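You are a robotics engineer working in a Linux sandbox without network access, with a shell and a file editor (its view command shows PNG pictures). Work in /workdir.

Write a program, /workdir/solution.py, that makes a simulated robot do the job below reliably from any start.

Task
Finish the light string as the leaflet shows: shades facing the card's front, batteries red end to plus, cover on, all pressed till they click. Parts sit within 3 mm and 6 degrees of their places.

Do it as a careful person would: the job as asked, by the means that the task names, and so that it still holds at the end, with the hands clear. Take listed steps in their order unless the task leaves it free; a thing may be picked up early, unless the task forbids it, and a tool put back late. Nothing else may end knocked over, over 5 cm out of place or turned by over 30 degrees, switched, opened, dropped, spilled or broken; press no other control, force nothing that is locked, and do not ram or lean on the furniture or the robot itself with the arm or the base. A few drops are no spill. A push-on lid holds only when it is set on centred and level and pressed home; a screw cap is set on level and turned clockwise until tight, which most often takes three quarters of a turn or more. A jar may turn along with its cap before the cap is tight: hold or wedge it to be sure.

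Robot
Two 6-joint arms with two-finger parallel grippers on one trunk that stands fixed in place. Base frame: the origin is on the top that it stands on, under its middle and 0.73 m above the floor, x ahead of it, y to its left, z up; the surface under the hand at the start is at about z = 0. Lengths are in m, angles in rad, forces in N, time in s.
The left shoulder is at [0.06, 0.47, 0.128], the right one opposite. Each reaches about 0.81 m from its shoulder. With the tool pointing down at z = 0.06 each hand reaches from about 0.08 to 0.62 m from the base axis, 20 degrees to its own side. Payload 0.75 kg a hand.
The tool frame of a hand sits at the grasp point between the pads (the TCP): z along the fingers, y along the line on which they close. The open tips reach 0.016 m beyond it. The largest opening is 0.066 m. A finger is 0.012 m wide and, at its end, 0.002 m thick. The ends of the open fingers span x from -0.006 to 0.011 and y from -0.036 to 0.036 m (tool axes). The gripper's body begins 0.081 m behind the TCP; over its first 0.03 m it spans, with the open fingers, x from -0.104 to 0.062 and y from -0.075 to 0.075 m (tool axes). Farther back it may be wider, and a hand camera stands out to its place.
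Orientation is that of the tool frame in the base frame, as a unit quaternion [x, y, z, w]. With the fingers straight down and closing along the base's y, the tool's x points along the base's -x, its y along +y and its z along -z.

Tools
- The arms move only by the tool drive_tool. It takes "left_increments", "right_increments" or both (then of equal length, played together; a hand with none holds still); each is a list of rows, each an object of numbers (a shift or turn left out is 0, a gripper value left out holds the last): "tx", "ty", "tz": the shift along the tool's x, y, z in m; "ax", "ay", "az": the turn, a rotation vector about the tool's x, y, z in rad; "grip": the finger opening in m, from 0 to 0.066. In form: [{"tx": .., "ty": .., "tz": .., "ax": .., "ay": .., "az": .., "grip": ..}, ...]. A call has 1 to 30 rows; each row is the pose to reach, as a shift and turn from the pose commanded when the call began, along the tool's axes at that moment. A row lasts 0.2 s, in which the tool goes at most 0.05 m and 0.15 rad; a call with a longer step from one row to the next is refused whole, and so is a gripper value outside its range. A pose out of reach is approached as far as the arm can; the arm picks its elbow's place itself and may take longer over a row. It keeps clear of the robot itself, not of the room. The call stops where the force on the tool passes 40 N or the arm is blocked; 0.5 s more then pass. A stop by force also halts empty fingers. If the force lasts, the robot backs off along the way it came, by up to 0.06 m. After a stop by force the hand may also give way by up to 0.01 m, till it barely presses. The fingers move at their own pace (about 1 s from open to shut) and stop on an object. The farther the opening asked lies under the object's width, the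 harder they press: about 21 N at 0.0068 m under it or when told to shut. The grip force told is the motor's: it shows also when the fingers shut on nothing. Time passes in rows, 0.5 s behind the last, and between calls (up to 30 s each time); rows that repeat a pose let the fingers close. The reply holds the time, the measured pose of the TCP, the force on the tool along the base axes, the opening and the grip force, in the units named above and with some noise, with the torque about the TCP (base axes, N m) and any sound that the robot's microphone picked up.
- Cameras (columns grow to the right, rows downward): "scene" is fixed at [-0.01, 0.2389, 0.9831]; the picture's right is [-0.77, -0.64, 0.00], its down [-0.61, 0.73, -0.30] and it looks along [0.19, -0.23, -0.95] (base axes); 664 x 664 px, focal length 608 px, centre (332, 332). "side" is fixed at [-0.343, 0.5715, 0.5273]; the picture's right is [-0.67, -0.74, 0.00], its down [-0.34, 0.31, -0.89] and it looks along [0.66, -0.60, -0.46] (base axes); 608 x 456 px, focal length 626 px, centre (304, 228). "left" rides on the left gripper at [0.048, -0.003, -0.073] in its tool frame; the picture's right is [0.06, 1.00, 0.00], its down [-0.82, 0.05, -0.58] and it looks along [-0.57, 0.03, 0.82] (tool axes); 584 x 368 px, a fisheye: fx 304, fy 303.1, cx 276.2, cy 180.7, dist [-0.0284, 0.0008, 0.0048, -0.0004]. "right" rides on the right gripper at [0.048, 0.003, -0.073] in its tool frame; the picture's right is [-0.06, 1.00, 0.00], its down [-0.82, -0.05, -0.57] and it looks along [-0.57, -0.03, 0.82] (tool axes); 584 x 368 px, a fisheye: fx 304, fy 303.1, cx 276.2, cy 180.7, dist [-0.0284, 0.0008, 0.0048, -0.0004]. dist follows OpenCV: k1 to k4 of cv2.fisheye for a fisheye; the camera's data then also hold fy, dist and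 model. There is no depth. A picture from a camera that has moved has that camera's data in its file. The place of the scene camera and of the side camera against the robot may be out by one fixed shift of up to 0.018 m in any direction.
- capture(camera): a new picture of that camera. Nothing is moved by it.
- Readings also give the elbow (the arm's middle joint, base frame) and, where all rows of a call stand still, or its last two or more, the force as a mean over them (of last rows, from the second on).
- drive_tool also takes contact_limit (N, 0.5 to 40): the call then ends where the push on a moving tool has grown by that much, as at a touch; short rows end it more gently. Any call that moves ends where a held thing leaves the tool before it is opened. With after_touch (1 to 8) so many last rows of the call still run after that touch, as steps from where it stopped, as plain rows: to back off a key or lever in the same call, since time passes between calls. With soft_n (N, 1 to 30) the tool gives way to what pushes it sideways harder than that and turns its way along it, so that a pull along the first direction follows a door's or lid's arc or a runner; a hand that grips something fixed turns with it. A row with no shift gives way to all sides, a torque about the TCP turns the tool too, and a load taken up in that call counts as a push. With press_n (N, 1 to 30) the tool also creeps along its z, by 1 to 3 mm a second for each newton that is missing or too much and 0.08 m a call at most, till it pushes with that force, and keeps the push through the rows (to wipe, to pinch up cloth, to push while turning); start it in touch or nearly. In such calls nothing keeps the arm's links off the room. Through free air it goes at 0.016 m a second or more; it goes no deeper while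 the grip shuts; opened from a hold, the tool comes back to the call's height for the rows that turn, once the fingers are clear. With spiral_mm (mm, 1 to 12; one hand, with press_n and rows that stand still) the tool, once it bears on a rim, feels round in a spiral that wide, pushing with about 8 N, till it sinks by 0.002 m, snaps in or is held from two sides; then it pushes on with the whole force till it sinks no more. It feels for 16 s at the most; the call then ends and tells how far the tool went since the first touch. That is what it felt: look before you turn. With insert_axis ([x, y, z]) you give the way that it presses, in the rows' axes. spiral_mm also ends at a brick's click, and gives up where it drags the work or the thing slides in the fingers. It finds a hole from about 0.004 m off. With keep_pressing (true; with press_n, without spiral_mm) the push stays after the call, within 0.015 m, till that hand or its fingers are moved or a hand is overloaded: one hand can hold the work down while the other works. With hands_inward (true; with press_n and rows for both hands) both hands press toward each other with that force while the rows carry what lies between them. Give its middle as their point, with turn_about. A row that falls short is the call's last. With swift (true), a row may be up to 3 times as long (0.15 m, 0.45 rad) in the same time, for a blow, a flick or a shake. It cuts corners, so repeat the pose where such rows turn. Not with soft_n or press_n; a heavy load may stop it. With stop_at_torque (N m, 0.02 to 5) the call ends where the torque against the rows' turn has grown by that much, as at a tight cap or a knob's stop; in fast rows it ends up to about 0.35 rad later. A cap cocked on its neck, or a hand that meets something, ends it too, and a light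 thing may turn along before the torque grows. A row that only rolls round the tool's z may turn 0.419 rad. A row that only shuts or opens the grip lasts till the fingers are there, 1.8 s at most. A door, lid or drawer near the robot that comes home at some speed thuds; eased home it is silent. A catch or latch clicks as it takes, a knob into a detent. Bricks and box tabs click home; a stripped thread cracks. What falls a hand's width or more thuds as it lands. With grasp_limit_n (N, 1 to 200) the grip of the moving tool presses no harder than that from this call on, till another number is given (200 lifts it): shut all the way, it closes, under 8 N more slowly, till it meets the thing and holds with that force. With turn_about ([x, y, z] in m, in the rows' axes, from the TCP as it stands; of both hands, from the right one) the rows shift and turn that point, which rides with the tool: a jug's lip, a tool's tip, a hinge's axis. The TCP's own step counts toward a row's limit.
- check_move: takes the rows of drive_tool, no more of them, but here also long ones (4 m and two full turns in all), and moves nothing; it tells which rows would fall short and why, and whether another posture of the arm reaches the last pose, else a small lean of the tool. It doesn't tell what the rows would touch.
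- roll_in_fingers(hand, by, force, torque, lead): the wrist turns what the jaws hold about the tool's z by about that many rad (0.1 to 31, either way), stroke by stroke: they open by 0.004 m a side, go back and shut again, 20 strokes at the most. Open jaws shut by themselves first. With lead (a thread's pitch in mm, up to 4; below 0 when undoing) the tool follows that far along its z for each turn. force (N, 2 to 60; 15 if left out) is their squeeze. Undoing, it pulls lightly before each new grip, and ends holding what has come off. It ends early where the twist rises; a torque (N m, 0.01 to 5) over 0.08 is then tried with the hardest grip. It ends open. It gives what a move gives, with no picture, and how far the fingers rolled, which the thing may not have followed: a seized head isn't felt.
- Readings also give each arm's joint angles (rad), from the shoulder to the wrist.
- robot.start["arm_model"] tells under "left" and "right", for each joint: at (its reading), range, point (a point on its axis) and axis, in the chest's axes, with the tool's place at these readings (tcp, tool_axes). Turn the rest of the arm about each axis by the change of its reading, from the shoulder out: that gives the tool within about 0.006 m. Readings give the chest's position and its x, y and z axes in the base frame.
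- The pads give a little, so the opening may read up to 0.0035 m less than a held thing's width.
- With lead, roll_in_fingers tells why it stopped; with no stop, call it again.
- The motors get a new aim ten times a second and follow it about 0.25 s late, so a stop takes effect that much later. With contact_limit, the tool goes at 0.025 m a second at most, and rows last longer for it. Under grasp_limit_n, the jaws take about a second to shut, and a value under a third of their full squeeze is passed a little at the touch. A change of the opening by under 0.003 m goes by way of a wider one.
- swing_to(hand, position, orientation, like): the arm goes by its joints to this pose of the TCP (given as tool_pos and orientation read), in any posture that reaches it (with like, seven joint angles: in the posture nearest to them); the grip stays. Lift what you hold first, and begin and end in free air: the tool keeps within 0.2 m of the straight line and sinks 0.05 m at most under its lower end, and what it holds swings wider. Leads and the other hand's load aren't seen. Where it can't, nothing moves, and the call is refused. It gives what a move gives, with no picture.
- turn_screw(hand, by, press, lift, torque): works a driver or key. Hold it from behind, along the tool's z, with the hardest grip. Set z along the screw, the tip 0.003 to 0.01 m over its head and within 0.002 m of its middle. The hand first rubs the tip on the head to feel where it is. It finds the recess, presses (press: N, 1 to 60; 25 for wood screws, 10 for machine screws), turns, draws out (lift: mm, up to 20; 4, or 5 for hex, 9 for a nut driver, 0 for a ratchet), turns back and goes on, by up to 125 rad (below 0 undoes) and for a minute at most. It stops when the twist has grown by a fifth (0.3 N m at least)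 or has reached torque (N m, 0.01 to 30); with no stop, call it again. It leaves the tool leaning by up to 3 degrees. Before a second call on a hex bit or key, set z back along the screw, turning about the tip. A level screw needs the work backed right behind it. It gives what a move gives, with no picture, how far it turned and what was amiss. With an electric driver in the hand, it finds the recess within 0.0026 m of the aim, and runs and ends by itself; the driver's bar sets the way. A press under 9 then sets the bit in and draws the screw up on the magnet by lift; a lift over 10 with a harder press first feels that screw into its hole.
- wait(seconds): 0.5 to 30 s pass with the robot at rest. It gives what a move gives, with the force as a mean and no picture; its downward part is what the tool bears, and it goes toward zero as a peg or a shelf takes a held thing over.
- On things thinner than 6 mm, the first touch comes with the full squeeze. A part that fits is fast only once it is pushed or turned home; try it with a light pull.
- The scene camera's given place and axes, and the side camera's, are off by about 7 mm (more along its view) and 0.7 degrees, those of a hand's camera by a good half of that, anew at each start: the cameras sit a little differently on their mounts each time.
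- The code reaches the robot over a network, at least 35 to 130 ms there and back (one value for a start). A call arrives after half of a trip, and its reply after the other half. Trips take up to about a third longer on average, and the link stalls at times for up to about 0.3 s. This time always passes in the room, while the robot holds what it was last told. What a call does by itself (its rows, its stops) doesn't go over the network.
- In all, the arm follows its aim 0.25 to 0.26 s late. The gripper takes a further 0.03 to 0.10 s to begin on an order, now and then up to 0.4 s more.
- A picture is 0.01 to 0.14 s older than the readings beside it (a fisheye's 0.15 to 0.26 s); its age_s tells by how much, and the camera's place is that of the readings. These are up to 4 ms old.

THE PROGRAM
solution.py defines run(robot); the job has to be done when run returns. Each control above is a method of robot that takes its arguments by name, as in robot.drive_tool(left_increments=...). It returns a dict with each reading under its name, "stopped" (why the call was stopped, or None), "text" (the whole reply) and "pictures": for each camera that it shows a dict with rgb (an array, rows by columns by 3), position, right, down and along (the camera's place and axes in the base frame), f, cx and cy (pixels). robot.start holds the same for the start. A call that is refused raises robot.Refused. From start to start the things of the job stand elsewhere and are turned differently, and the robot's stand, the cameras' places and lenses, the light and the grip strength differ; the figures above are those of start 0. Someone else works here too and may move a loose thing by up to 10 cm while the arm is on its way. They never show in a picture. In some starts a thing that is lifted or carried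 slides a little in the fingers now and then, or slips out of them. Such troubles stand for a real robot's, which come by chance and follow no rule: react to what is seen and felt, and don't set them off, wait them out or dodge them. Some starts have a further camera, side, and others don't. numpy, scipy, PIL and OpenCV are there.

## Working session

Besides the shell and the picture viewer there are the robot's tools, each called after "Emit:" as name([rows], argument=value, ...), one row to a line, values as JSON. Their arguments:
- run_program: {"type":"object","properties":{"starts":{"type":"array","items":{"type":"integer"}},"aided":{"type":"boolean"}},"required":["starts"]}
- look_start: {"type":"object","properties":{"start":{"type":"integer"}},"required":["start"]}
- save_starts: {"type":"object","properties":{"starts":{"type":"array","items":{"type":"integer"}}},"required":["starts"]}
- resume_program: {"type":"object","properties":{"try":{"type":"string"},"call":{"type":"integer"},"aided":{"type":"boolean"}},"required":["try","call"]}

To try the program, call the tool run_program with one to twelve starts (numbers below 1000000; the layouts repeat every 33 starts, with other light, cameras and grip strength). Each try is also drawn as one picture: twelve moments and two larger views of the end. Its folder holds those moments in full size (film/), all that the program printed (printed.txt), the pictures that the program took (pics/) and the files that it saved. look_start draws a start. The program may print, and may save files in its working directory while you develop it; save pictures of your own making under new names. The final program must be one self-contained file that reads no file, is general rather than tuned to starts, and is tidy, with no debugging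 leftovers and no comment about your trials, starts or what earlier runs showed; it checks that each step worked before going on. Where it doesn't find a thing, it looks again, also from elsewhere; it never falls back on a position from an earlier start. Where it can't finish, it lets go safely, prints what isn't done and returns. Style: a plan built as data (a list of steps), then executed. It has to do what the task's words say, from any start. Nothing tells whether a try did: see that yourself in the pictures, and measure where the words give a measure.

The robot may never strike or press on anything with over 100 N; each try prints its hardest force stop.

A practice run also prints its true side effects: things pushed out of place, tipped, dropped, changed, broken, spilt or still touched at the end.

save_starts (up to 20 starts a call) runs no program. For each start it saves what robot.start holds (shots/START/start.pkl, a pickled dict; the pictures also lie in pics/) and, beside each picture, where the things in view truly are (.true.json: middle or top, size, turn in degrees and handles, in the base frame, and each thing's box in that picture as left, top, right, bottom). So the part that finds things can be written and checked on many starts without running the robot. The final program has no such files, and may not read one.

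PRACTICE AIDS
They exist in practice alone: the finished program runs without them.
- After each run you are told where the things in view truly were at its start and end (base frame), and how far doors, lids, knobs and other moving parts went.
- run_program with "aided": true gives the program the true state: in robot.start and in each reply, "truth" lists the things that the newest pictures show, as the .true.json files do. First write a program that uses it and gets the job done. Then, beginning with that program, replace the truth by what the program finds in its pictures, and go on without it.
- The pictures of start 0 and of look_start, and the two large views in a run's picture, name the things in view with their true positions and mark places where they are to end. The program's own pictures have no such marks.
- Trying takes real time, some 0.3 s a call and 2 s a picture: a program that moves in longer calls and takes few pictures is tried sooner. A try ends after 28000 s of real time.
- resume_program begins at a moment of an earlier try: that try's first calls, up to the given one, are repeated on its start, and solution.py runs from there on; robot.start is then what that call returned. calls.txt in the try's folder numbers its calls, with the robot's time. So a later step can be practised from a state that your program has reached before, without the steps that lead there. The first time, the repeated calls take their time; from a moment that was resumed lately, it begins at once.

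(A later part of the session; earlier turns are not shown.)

```bash
cd /workdir; ls; wc -l src/*.py solution.py; cat build.sh
```

```text
build.sh
card0.py
core.py
exp
explore_lib.py
keep
pics
runs
shots
solution.py
src
start0
tmp
vis0.py
   103 src/a_geom.py
   151 src/b_view.py
    65 src/c_card.py
   306 src/d_arm.py
    83 src/dev.py
   291 src/e_parts.py
   212 src/f_room.py
   612 src/g_job.py
    53 src/h_plan.py
  1877 solution.py
  3753 total
#!/bin/bash
cd /workdir; cat src/[a-z]_*.py > core.py
if [ -n "$1" ]; then cat core.py src/dev.py $1 > solution.py; else cp core.py solution.py; fi
python3 -c "import ast;ast.parse(open('/workdir/solution.py').read())"
```

```bash
cd /workdir; cat src/a_geom.py src/b_view.py src/c_card.py src/d_arm.py
```

```text
"""Assemble the light string: shades on their bulbs, batteries in the box, cover on top.

All places are kept in a world frame that is tied to the card and lies close to the base frame.
The hands' readings are corrected by what their cameras see of the card and of their own fingers.
"""
from copy import copy
from dataclasses import dataclass
from itertools import islice, product

import cv2
import numpy as np
from scipy.spatial.transform import Rotation

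UP = np.array([0.0, 0.0, 1.0])
DOWN = np.diag([-1.0, 1.0, -1.0])  # tool axes with the fingers down and the camera on the robot's side


class Trouble(Exception):
    """A step did not work out."""


# ---------------------------------------------------------------- geometry

def turn(vector):
    return cv2.Rodrigues(np.asarray(vector, float))[0]


def rotvec(matrix):
    return Rotation.from_matrix(matrix).as_rotvec()


def wrap(angle, period=2 * np.pi):
    return (angle + period / 2) % period - period / 2


def unit(v):
    return v / (np.linalg.norm(v, axis=-1, keepdims=True) + 1e-12)


def heading(v):
    return np.arctan2(v[1], v[0])


def flat(angle):
    """Level unit vectors with these headings."""
    return np.stack([np.cos(angle), np.sin(angle), np.zeros_like(angle)], -1)


def rectangle(half, step):
    """Points along the sides of a level rectangle, and their outward directions."""
    points, outward = [], []
    for axis, side in product((0, 1), (-1, 1)):
        for along in np.arange(step - half[1 - axis], half[1 - axis] - step / 2, step):
            outward.append(side * np.eye(3)[axis])
            points.append(half[axis] * outward[-1] + along * np.eye(3)[1 - axis])
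    return np.array(points), np.array(outward)


@dataclass
class Pose:
    R: np.ndarray
    p: np.ndarray

    def __matmul__(self, other):
        if isinstance(other, Pose):
            return Pose(self.R @ other.R, self.R @ other.p + self.p)
        return np.asarray(other) @ self.R.T + self.p

    def inv(self):
        return Pose(self.R.T, -self.R.T @ self.p)

    def shifted(self, by):
        return Pose(self.R, self.p + by)

    def spun(self, angle):
        """Turned about its own z."""
        return Pose(self.R @ turn(UP * angle), self.p)

    def nudged(self, x):
        """Turned by x[:3] about its own origin and shifted by x[3:], both in the outer frame's axes."""
        return Pose(turn(x[:3]) @ self.R, self.p + x[3:])

    def minus(self, other):
        return np.r_[rotvec(self.R @ other.R.T), self.p - other.p]

    @property
    def yaw(self):
        return heading(self.R[:, 1]) - np.pi / 2

    @property
    def tilt(self):
        return np.arccos(np.clip(self.R[2, 2], -1, 1))


def upright(p, yaw=0.0):
    return Pose(turn(UP * yaw), np.array(p, float))


def hanging(p, yaw=0.0, pitch=0.0, roll=0.0):
    """A tool pose with the fingers down; a positive pitch swings the wrist toward the camera's side."""
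    return Pose(turn(UP * yaw) @ DOWN @ turn([0, -pitch, 0]) @ turn([roll, 0, 0]), np.array(p, float))


# ---------------------------------------------------------------- pictures

class View:
    """A picture with its lens; pose is the camera's place, as given at first and then as corrected."""

    def __init__(self, picture):
        self.rgb = picture["rgb"].astype(np.float32)
        self.f = np.array([picture["f"], picture.get("fy", picture["f"])])
        self.c = np.array([picture["cx"], picture["cy"]])
        self.dist = np.array(picture["dist"]) if picture.get("model") == "fisheye" else None
        u, _, vt = np.linalg.svd(np.array([picture[k] for k in ("right", "down", "along")], float).T)
        self.given = self.pose = Pose(u @ vt, np.array(picture["position"], float))
        self.clear = np.ones(self.rgb.shape[:2], np.float32)  # 0 where something is in the way

    def bend(self, angle):
        a, k = angle * angle, self.dist
        return 1 + a * (k[0] + a * (k[1] + a * (k[2] + a * k[3])))

    def pixels(self, points, pose=None):
        pose = pose or self.pose
        x = (np.asarray(points) - pose.p) @ pose.R
        if self.dist is None:
            return x[..., :2] / np.maximum(x[..., 2:], 1e-3) * self.f + self.c
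        r = np.hypot(x[..., 0], x[..., 1]) + 1e-12
        angle = np.minimum(np.arctan2(r, x[..., 2]), 1.7)
        return x[..., :2] * (angle * self.bend(angle) / r)[..., None] * self.f + self.c

    def rays(self, pixels):
        m = (np.asarray(pixels, float) - self.c) / self.f
        if self.dist is None:
            return unit(np.concatenate([m, np.ones_like(m[..., :1])], -1)) @ self.pose.R.T
        angle = bent = np.linalg.norm(m, axis=-1, keepdims=True) + 1e-12
        for _ in range(5):
            angle = bent / self.bend(angle)
        return np.concatenate([m * np.sin(angle) / bent, np.cos(angle)], -1) @ self.pose.R.T

    def on_level(self, pixels, z):
        d = self.rays(pixels)
        return self.pose.p + d * (z - self.pose.p[2]) / np.minimum(d[..., 2:], -1e-3)

    def sample(self, pixels, image=None):
        at = np.asarray(pixels, np.float32)
        grid = at.reshape(at.shape[0], -1, 2)
        out = cv2.remap(self.rgb if image is None else image, grid[..., 0], grid[..., 1], cv2.INTER_LINEAR)
        return out.reshape(at.shape[:-1] + out.shape[2:])

    def shows(self, pixels):
        return self.sample(pixels, self.clear) > 0.99

    def hide(self, points):
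        """Marks what lies behind a convex thing with these points as not shown."""
        hull = cv2.convexHull(self.pixels(points).clip(-3000, 3000).round().astype(np.int32))
        cv2.fillConvexPoly(self.clear, hull, 0)
        cv2.polylines(self.clear, [hull], True, 0, 3)

    def from_above(self, middle, half, cell):
        """A level square around a point as seen from straight above: its points, their colours, and which are seen."""
        ticks = np.arange(-round(half / cell), round(half / cell) + 1) * cell
        points = np.stack(np.meshgrid(ticks, ticks, [0.0], indexing="ij"), -1)[:, :, 0] + middle
        at = self.pixels(points)
        return points, self.sample(at, cv2.GaussianBlur(self.rgb, (0, 0), 0.8)), self.shows(at)

    def normals(self, points, tangents, outward, pose=None):
        """Pixels of edge points, and the edges' unit normals in the picture on the outward side."""
        u = self.pixels(points, pose)
        t = self.pixels(points + 1e-4 * tangents, pose) - u
        n = unit(np.stack([t[:, 1], -t[:, 0]], 1))
        side = (n * (self.pixels(points + 1e-4 * outward, pose) - u)).sum(1, keepdims=True)
        return u, np.where(side < 0, -n, n)

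    def edges(self, u, n, reach, level, least, inside=None, outside=None):
        """Seeks along each normal for a fall of level(colour) between the colours inside and outside.

        Returns the places found and their weights, which are 0 where there is no such edge.
        """
        s = np.arange(-reach - 2.5, reach + 2.6, 0.5)
        at = u[:, None] + s[None, :, None] * n[:, None]
        colour = self.sample(at)
        v = level(colour)
        fall = np.zeros(v.shape[:2], np.float32)
        step = v[:, :-4] - v[:, 4:]
        fall[:, 2:-2] = step if step.ndim == 2 else np.linalg.norm(step, axis=-1)
        clear = self.shows(at)
        ok = np.zeros(fall.shape, bool)
        ok[:, 5:-5] = clear[:, :-10] & clear[:, 10:] & (fall[:, 5:-5] >= np.maximum(fall[:, 4:-6], fall[:, 6:-4]))
        if inside:
            ok[:, 5:-5] &= inside(colour)[:, 1:-9]
        if outside:
            ok[:, 5:-5] &= outside(colour)[:, 10:]
        score = np.where(ok & (fall > least), np.minimum(fall, 4 * least) + 0.01 * fall, 0)
        j = (score * np.exp(-0.5 * (s / reach) ** 2)).argmax(1).clip(3, len(s) - 4)
        i = np.arange(len(j))
        near = np.arange(-3, 4)
        w = (fall[i[:, None], j[:, None] + near] - 0.5 * fall[i, j][:, None]).clip(0)
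        offset = s[j] + 0.5 * (w @ near) / (w.sum(1) + 1e-9)
        return u + n * offset[:, None], (score[i, j] > 0).astype(float)


def refine(pose, residuals, prior, sigma, scale, rounds=5):
    """Robust Gauss-Newton on a pose; prior and sigma hold it where the residuals (pixels, about scale) say little.

    Returns the pose, the residuals there, and the information matrix of the residuals alone.
    """
    hold = scale / np.asarray(sigma, float)
    for _ in range(rounds):
        e = residuals(pose)
        J = np.stack([(residuals(pose.nudged(d)) - e) / 1e-5 for d in 1e-5 * np.eye(6)], 1)
        w = 1 / (1 + (e / scale) ** 2)
        info = J.T @ (J * w[:, None])
        pose = pose.nudged(-np.linalg.solve(info + np.diag(hold ** 2), J.T @ (w * e) + hold ** 2 * pose.minus(prior)))
    return pose, residuals(pose), info


def brightness(c):
    return c.max(-1)


def tint(c):
    """Colours recast so that a change of hue counts for more than one of light."""
    return c @ np.array([[0.33, 1.0, 0.0], [0.33, -1.0, -1.5], [0.33, 0.0, 1.5]], np.float32)


def colour_test(red, blue, light):
    """A test for colours whose red/green and blue/green ratios and brightness lie in these ranges."""
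    def test(c):
        g = c[..., 1] + 1
        values = ((c[..., 0] + 1) / g, (c[..., 2] + 1) / g, brightness(c))
        return np.all([(v > low) & (v < high) for v, (low, high) in zip(values, (red, blue, light))], 0)
    return test


def unless(test):
    return lambda c: ~test(c)


is_navy = colour_test((0.9, 1.45), (0.97, 1.42), (15, 135))
is_orange = colour_test((1.55, 9), (0, 0.85), (40, 256))
is_white = colour_test((0.87, 1.35), (0.72, 1.08), (50, 256))
is_purple = colour_test((1.15, 2.2), (1.32, 3), (18, 256))
is_lime = colour_test((0.7, 1.02), (0.2, 0.75), (55, 256))
is_green = colour_test((0.3, 0.93), (0.3, 1.0), (12, 125))
is_blue = colour_test((0.2, 0.93), (1.17, 3), (22, 256))
is_red = colour_test((2.4, 20), (0.45, 1.5), (25, 256))
is_tan = colour_test((1.15, 1.6), (0.52, 0.785), (30, 256))


def is_plain(c):
    """Where a view from above shows the bare table, or what is as pale."""
    return is_white(c) & (brightness(c) > 0.55 * np.percentile(brightness(c), 80))


# ---------------------------------------------------------------- the card

CARD_TOP = 0.012
CARD_FIELD = np.array([0.057, 0.187])  # half sizes of the dark field inside the orange border
RING_RADIUS = 0.017
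BULBS = np.array([[-0.022 * (-1) ** k, 0.160 - 0.046 * k, 0.0] for k in range(6)])  # x runs from the front back
BOX = np.array([0.0, -0.1385, 0.0])
PRINT_COLOURS = (is_orange, is_white, is_purple, is_red)


def card_edges():
    """Points on the rims of the rings, the border and the plus label: normals toward the dark field, colour numbers."""
    round_ = flat(np.arange(48) * np.pi / 24)
    parts = [(bulb + RING_RADIUS * round_, round_, k % 3) for k, bulb in enumerate(BULBS)]
    for middle, half, sense, colour in ((0.0, CARD_FIELD, -1, 0), (-0.178, (0.0242, 0.006), 1, 3)):
        points, outward = rectangle(half, 0.003)
        parts.append((points + [0, middle, 0], sense * outward, colour))
    points, outward = (np.vstack([part[i] for part in parts]) for i in (0, 1))
    return points, np.cross(UP, outward), outward, np.concatenate([[k] * len(p) for p, _, k in parts])


CARD_EDGES = card_edges()


def match_card(view, card, span, yaws, scales=(1.0,), cell=0.003):
    """The card near a guess, from a match of its colours seen from above. Returns its pose and its apparent scale."""
    points, colour, seen = view.from_above(card.p, 0.21 + span, cell)
    dark = is_navy(colour)
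    layers = np.dstack([test(colour) & seen & ~dark for test in PRINT_COLOURS[:3]] + [dark & seen]).astype(np.float32)
    margin = round(span / cell)
    square = points[margin:-margin, margin:-margin] - card.p
    best = (0.0, card, 1.0)
    for yaw in card.yaw + np.asarray(yaws):
        for scale in scales:
            x = square @ turn(UP * yaw) / scale
            inner = (abs(x[..., :2]) < CARD_FIELD).all(-1)
            rim = (abs(x[..., :2]) < CARD_FIELD + 0.012).all(-1) & ~inner
            pattern = inner[..., None] * [-0.3, -0.3, -0.3, 0.1] + rim[..., None] * [0, 0, 0, -0.5]
            for k, bulb in enumerate(BULBS):
                d = np.linalg.norm(x - bulb, axis=-1)
                pattern[d < RING_RADIUS] = [0, 0, 0, -0.5]
                pattern[(d < RING_RADIUS) & (d > 0.010), k % 3] = 1
            response = cv2.matchTemplate(layers, pattern.astype(np.float32), cv2.TM_CCORR)
            _, score, _, (j, i) = cv2.minMaxLoc(response / scale ** 2)
            if score > best[0]:
                best = (score, upright(card.p + [(i - margin) * cell, (j - margin) * cell, 0], yaw), scale)
    return best[1:]


def track_card(view, card, sigma, reaches):
    """Fits the camera's pose to the card's edges. Returns it with the count of edge points and their information."""
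    points, tangents, outward, colours = CARD_EDGES
    points, tangents, outward = card @ points, tangents @ card.R.T, outward @ card.R.T
    rows = np.arange(len(points))
    pose = view.pose
    for reach in reaches:
        u, n = view.normals(points, tangents, outward, pose)
        found, w = view.edges(u, n, reach, brightness, 9, outside=is_navy,
                              inside=lambda c: np.stack([test(c) for test in PRINT_COLOURS])[colours, rows])
        seen = (w > 0) & view.shows(u - 2 * n)
        pose, e, info = refine(pose, lambda at: ((view.pixels(points[seen], at) - found[seen]) * n[seen]).sum(1),
                               view.pose, sigma, reach / 5, 3)
    return pose, int((abs(e) < 0.7).sum()), info


# ---------------------------------------------------------------- the arms

JOINTS = [0, 1, 3, 4, 5, 6]
PLAY = np.array([4.0, 1.3, 7.5, 2.4, 1.3, 3.8]) * 1e-3  # rad by which a joint's friction holds it behind its aim
PLAY_PER_REACH = np.array([0, 0.023, 0, 0, 0, 0])  # and more of that for each metre from the shoulder
ERROR_SIZES = np.array([0.008, 0.008, 0.008, 0.025, 0.025, 0.04]  # the joints' zeros
                       + [0.006] * 2  # sag of shoulder and elbow
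                       + [0.006, 0.006, 0.02] + [0.02, 0.02, 0.006]  # turn and shift of the arm's foot
                       + [0.008] * 2 + [0.0015] * 2)  # tilt and shift of the fingers on the wrist
OPEN = 0.066
TOUCH, BUMP = 4.5, 15.0  # N upward on the tool: at a touch, and where it has run into something
PAD_X, TIP_Z = 0.0032, 0.0168  # the middle of the fingertips in the tool frame
FINGER_TIP = np.array([[0.0081, 0.0, TIP_Z], [-0.0016, 0.0, TIP_Z], [0.0081, 0.0021, TIP_Z]])
FINGER_EDGES = (  # start, direction, outward side, stretch and count for the outline's straight edges
    (FINGER_TIP[0], [-1, 0, 0], [0, 0, 1], (0.0012, 0.0085), 6),
    (FINGER_TIP[1], [-0.168, 0, -1], [-1, 0, 0], (0.002, 0.045), 14),
    (FINGER_TIP[2], [0.238, 0.305, -1], [0, 1, 0.3], (0.002, 0.020), 14))


def finger_edges(width):
    points, tangents, outward = [], [], []
    for mirror in ([1, -1, 1], [1, 1, 1]):
        for start, way, out, stretch, count in FINGER_EDGES:
            points.append((start + [0, width / 2, 0] + np.linspace(*stretch, count)[:, None] * way) * mirror)
            tangents.append(np.tile(np.multiply(way, mirror), (count, 1)))
            outward.append(np.tile(np.multiply(out, mirror), (count, 1)))
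    return np.vstack(points), np.vstack(tangents), np.vstack(outward)


class Arm:
    """One arm: its kinematics, its aim, and the estimate of where it truly is for what it reads."""

    def __init__(self, robot, name):
        self.robot, self.name = robot, name
        self.model = robot.start["arm_model"][name]
        self.chest = np.array(robot.start["chest position"])
        self.shoulder = self.chest + self.model["point"][1]
        self.sense = self.model["axis"][0][2]
        self.limits = np.array(self.model["range"])[JOINTS]
        self.note(robot.start)
        self.aim, self.bias = self.q.copy(), np.zeros(6)
        self.lens = self.nominal = self.read.inv() @ View(robot.start["pictures"][name]).given
        self.errors, self.sightings = np.zeros(len(ERROR_SIZES)), []
        self.load = None  # the part in the fingers, with its pose in the tool frame

    # kinematics of the readings

    def chain(self, q):
        """The tool's pose for these joint readings, and the joints' axes and places."""
        moved, axes, places = Pose(np.eye(3), self.chest), [], []
        for j, angle in zip(JOINTS, q):
            axis, point = unit(np.array(self.model["axis"][j])), np.array(self.model["point"][j])
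            axes.append(moved.R @ axis)
            places.append(moved @ point)
            R = turn(axis * (angle - self.model["at"][j]))
            moved = moved @ Pose(R, point - R @ point)
        u, _, vt = np.linalg.svd(np.array(self.model["tool_axes"]).T)
        return moved @ Pose(u @ vt, np.array(self.model["tcp"])), np.array(axes), np.array(places)

    def jacobian(self, q):
        pose, axes, places = self.chain(q)
        return pose, np.vstack([axes.T, np.cross(axes, pose.p - places).T])

    def solve(self, pose, q=None):
        """Joint readings for a read pose with the elbow up, or None if it is out of reach."""
        if q is None:
            bearing = heading(pose.p - self.shoulder)
            q = np.array([self.sense * bearing, 0.0, 1.6, 0.0, 1.5, self.sense * wrap(bearing - pose.yaw)])
        for _ in range(30):
            now, J = self.jacobian(q)
            miss = pose.minus(now)
            if abs(miss).max() < 1e-6:
                return q
            step = np.linalg.solve(J.T @ J + 1e-6 * np.eye(6), J.T @ miss)
            q = q + step / max(1, abs(step).max() / 0.4)
        return None

    def note(self, reply):
        self.reply = reply
        self.read = Pose(Rotation.from_quat(reply[self.name + "_orientation"]).as_matrix(),
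                         np.array(reply[self.name + "_tool_pos"]))
        rough = np.array(reply[self.name + "_joint angles"])[JOINTS]
        exact = self.solve(self.read, rough)
        self.q = rough if exact is None else exact
        self.width = reply[self.name + "_gripper_width"]
        self.force = np.array(reply[self.name + "_force"])

    # from readings to the truth

    def error_terms(self, q):
        """The true tool's turn and shift for each unit of the errors listed in ERROR_SIZES."""
        pose, J = self.jacobian(q)
        sag = J[:, 1:3] * J[5, 1:3] / 0.3
        base = np.eye(6)
        base[3:, :3] = np.cross(np.eye(3), pose.p - self.shoulder).T
        return np.hstack([J, sag, base, np.kron(np.eye(2), pose.R[:, :2])])

    def true(self, read=None, q=None):
        read, q = (self.read, self.q) if read is None else (read, q)
        return read.nudged(self.error_terms(q) @ self.errors)

    @property
    def foot(self):
        """Where the arm stands on the table."""
        return (self.shoulder + self.errors[11:14]) * [1, 1, 0]

    def cramped(self, q):
        """Whether the wrist is close over the arm's own foot, or the arm is swung far back."""
        wrist = self.true(self.chain(q)[0], q) @ [0, 0, -0.12]
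        return np.linalg.norm((wrist - self.foot)[:2]) < 0.125 or abs(q[0]) > 2.0

    def joints_for(self, pose):
        """The joint readings at which the tool truly is at this pose, or None."""
        q = self.solve(pose)
        for _ in range(2):
            if q is not None:
                off = self.error_terms(q) @ self.errors
                q = self.solve(Pose(turn(-off[:3]) @ pose.R, pose.p - off[3:]), q)
        inside = q is not None and (q > self.limits[:, 0] + 0.03).all() and (q < self.limits[:, 1] - 0.03).all()
        return q if inside else None

    def learn(self, read, q, seen, info):
        """Takes in that the tool was seen at one pose while it read another; nearby sightings count most."""
        self.sightings.append((q, self.error_terms(q), seen.minus(read), np.linalg.inv(info + np.eye(6))))
        normal, right = np.diag(1 / ERROR_SIZES ** 2), np.zeros(len(ERROR_SIZES))
        for age, (then, terms, off, spread) in enumerate(reversed(self.sightings)):
            scatter = np.array([0.003] * 3 + [0.0007] * 3) * (0.3 + min(2 * np.linalg.norm(then - q), 1) + 0.1 * age)
            weight = np.linalg.inv(spread + np.diag(scatter ** 2))
            normal += terms.T @ weight @ terms
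            right += terms.T @ weight @ off
        self.errors = np.linalg.solve(normal, right)

    def find_fingers(self, view):
        """Finds the camera's true place on the hand from the outline of the open fingers."""
        view.clear[:] = 1
        points, tangents, outward = finger_edges(self.width)
        _, n = view.normals(points, tangents, outward, self.nominal)
        shifts = np.stack(np.meshgrid(*[np.arange(-0.014, 0.0141, 0.001)] * 3), -1).reshape(-1, 3)
        u = view.pixels(points - shifts[:, None], self.nominal)
        shade = cv2.GaussianBlur(np.log(brightness(view.rgb) + 15), (0, 0), 1.2)
        contrast = (view.sample(u + 2.5 * n, shade) - view.sample(u - 2.5 * n, shade)).clip(-0.3, 0.7).mean(1)
        lens = self.nominal.shifted(shifts[contrast.argmax()])
        for reach in (5, 3, 2):
            u, n = view.normals(points, tangents, outward, lens)
            found, w = view.edges(u, n, reach, lambda c: -brightness(c), 15)
            lens, e, _ = refine(lens, lambda at: w * ((view.pixels(points, at) - found) * n).sum(1),
                                self.nominal, [0.003] * 3 + [0.01] * 3, reach / 4)
        if (w * (abs(e) < 0.7)).mean() < 0.75:
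            return False
        self.lens = lens
        return True

    def finger_mask(self, view):
        """1 where the picture is clear of the fingers."""
        mask = np.ones(view.rgb.shape[:2], np.uint8)
        s = np.linspace(0, 1, 12)[:, None]
        outline = np.array([FINGER_TIP[1] + [-0.0126, 0, -0.075], FINGER_TIP[1], FINGER_TIP[0], FINGER_TIP[2],
                            FINGER_TIP[2] + [0.0095, 0.0122, -0.04], [0.02, 0.06, -0.03], [-0.03, 0.06, -0.07]])
        outline = np.vstack([a + s * (b - a) for a, b in zip(outline, np.roll(outline, -1, 0))])
        for mirror in ([1, -1, 1], [1, 1, 1]):
            u = view.pixels((outline + [0, self.width / 2, 0]) * mirror, self.lens)
            cv2.fillPoly(mask, [u.round().astype(np.int32)], 0)
        return cv2.erode(mask, np.ones((3, 3), np.uint8)).astype(np.float32)

    def look(self):
        view = View(self.robot.capture(camera=self.name)["pictures"][self.name])
        view.clear = self.finger_mask(view)
        view.read = view.given @ self.nominal.inv()
        q = self.solve(view.read, self.q)
        view.q = self.q if q is None else q
        view.pose = self.true(view.read, view.q) @ self.lens
        return view

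    # motion

    def rows(self, poses, grip=None):
        """Rows that lead through these read poses."""
        back, rows, turned = self.chain(self.aim)[0].inv(), [], np.zeros(3)
        for pose in poses:
            step = back @ pose
            short = rotvec(step.R)
            turned = min(short, short - 2 * np.pi * unit(short), key=lambda v: np.linalg.norm(v - turned))
            rows.append(dict(zip(("tx", "ty", "tz", "ax", "ay", "az"), map(float, np.r_[step.p, turned]))))
            if grip is not None:
                rows[-1]["grip"] = float(grip)
        return rows

    def permits(self, path):
        """Whether the robot finds the way through these joint readings in reach, and clear of itself."""
        rows = self.rows([self.chain(q + self.bias)[0] for q in path])
        return "fall short" not in self.robot.check_move(**{self.name + "_increments": rows})["text"]

    def drive(self, aims, grip=None, touching=False):
        """Plays joint aims, one a row, and comes to rest; learns in free air how far the joints sag."""
        before = self.q
        rows = self.rows([self.chain(aim)[0] for aim in aims], grip)
        reply = self.robot.drive_tool(**{self.name + "_increments": rows + 2 * rows[-1:]})
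        self.note(reply)
        moved = self.q - before
        if reply["stopped"] or "out of reach" in reply["text"]:
            self.aim, self.bias = self.q.copy(), np.zeros(6)
            raise Trouble(f"the {self.name} hand was stopped: {reply['stopped'] or 'out of reach'}")
        self.aim = np.array(aims[-1])
        if not touching and self.force[2] > BUMP:
            raise Trouble(f"the {self.name} hand has run into something")
        if not touching and self.force[2] < 1.5 * TOUCH:
            lag, play = self.aim - self.q, self.play(self.q)
            self.bias = np.where(abs(moved) > 0.004, lag - play * np.sign(moved),
                                 np.clip(self.bias, lag - 1.5 * play, lag + 1.5 * play))

    def play(self, q):
        return PLAY + PLAY_PER_REACH * np.linalg.norm((self.chain(q)[0].p - self.shoulder)[:2])

    def lead(self, q, start=None):
        """The aim that brings the joints to rest at q, past their friction."""
        way = q - (self.q if start is None else start)
        return q + self.bias + self.play(q) * np.clip(way / 0.001, -1, 1)

    def path(self, start, goal, pace=0.035):
        """Joint readings along a straight line of the tool, which turns the way its wrist allows; or None."""
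        a, b = self.chain(start)[0], self.chain(goal)[0]
        swing = self.sense * ((goal[0] - goal[5]) - (start[0] - start[5]))
        tilt = rotvec(turn(-UP * swing) @ b.R @ a.R.T)
        count = int(np.ceil(max(np.linalg.norm(b.p - a.p) / pace, (abs(swing) + np.linalg.norm(tilt)) / 0.125, 1)))
        path = [start]
        for s in np.arange(1, count + 1) / count:
            q = self.solve(Pose(turn(UP * swing * s) @ turn(tilt * s) @ a.R, a.p + s * (b.p - a.p)), path[-1])
            if q is None or (q < self.limits[:, 0]).any() or (q > self.limits[:, 1]).any():
                return None
            path.append(q)
        return path if abs(path[-1] - goal).max() < 0.1 else None

    def follow(self, path, grip=None, touching=False):
        for first in range(0, len(path) - 1, 24):
            part = path[first:first + 25]
            self.drive([self.lead(b, a) for a, b in zip(part, part[1:])], grip, touching)

    def go(self, pose, grip=None, pace=0.025, tolerance=None, touching=False):
        """Moves the true tool straight to a pose; with a tolerance (m), corrects until it rests that near."""
        goal = self.joints_for(pose)
        path = None if goal is None else self.path(self.q, goal, pace)
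        if path is None:
            raise Trouble(f"the {self.name} hand does not reach {np.round(pose.p, 3)}")
        self.follow(path, grip, touching)
        if tolerance:
            self.settle(goal, tolerance)

    def tip_jacobian(self):
        J = self.jacobian(self.q)[1]
        J[3:] += np.cross(J[:3].T, self.read.R[:, 2] * TIP_Z).T
        return J

    def settle(self, goal, tolerance, tries=6):
        """Corrects the fingertips' place, leaving stiff joints alone where the wrist can make up for them."""
        weights = np.array([0.04, 0.04, 0.06, 1, 1, 0.4]) / tolerance
        for _ in range(tries):
            A = self.tip_jacobian() * weights[:, None]
            miss = A @ (goal - self.q)
            if np.linalg.norm(miss) < 1:
                break
            for free in ([4], [3, 4], [3, 4, 5], [0, 3, 4, 5], [0, 1, 3, 4, 5], [0, 2, 3, 4, 5], range(6)):
                step = np.zeros(6)
                step[free] = np.linalg.lstsq(A[:, free], miss, rcond=None)[0]
                if np.linalg.norm(A @ step - miss) < 0.7:
                    break
            self.drive([np.where(step != 0, self.lead(self.q + step), self.aim)])

    def lower(self, goal, force, light=None, step=0.002, beyond=0.035, free=None):
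        """Steps down toward a pose, held in line by the wrist, until a snap is heard or the push reaches the force.

        Higher above the goal than light (m), a mere touch ends it. The push counts from the reading free, or else
        from that after the first steps. Returns whether it snapped, and the height left.
        """
        top = self.true().p[2] - goal.p[2]
        origin, start, rest = self.joints_for(goal.shifted(UP * top)), self.q, self.aim
        trim, left = np.zeros(6), top
        for count, height in enumerate(np.arange(top - step, -beyond, -step)):
            way = self.joints_for(goal.shifted(UP * height)) - origin
            aim = np.where([0, 1, 1, 0, 1, 0], self.lead(start + way, start + way - 1e3 * way), rest + way)
            self.drive([aim + trim], touching=True)
            miss = goal @ [0, 0, TIP_Z] - self.true() @ [0, 0, TIP_Z]
            left = -miss[2]
            if count == 1 and free is None:
                free = self.force[2]
            push = 0 if free is None else self.force[2] - free
            if self.snaps():
                return True, left
            if push > (TOUCH if light is not None and left > light else force):
                break
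            if push < TOUCH and (light is None or left > light + 0.003) and np.linalg.norm(miss[:2]) > 0.0004:
                trim[3:5] += 0.7 * np.linalg.solve(self.tip_jacobian()[3:5, 3:5], miss[:2])
                trim = trim.clip(-0.015, 0.015)
        return False, left

    def snaps(self):
        return sum(line.count("snap") + line.count("click") for line in self.reply["text"].splitlines()
                   if line.startswith("heard"))

    def ease(self):
        """Stops pushing, without moving."""
        self.drive([self.q + self.bias], touching=True)

    def grip(self, width):
        self.drive([self.aim], width, touching=True)
```

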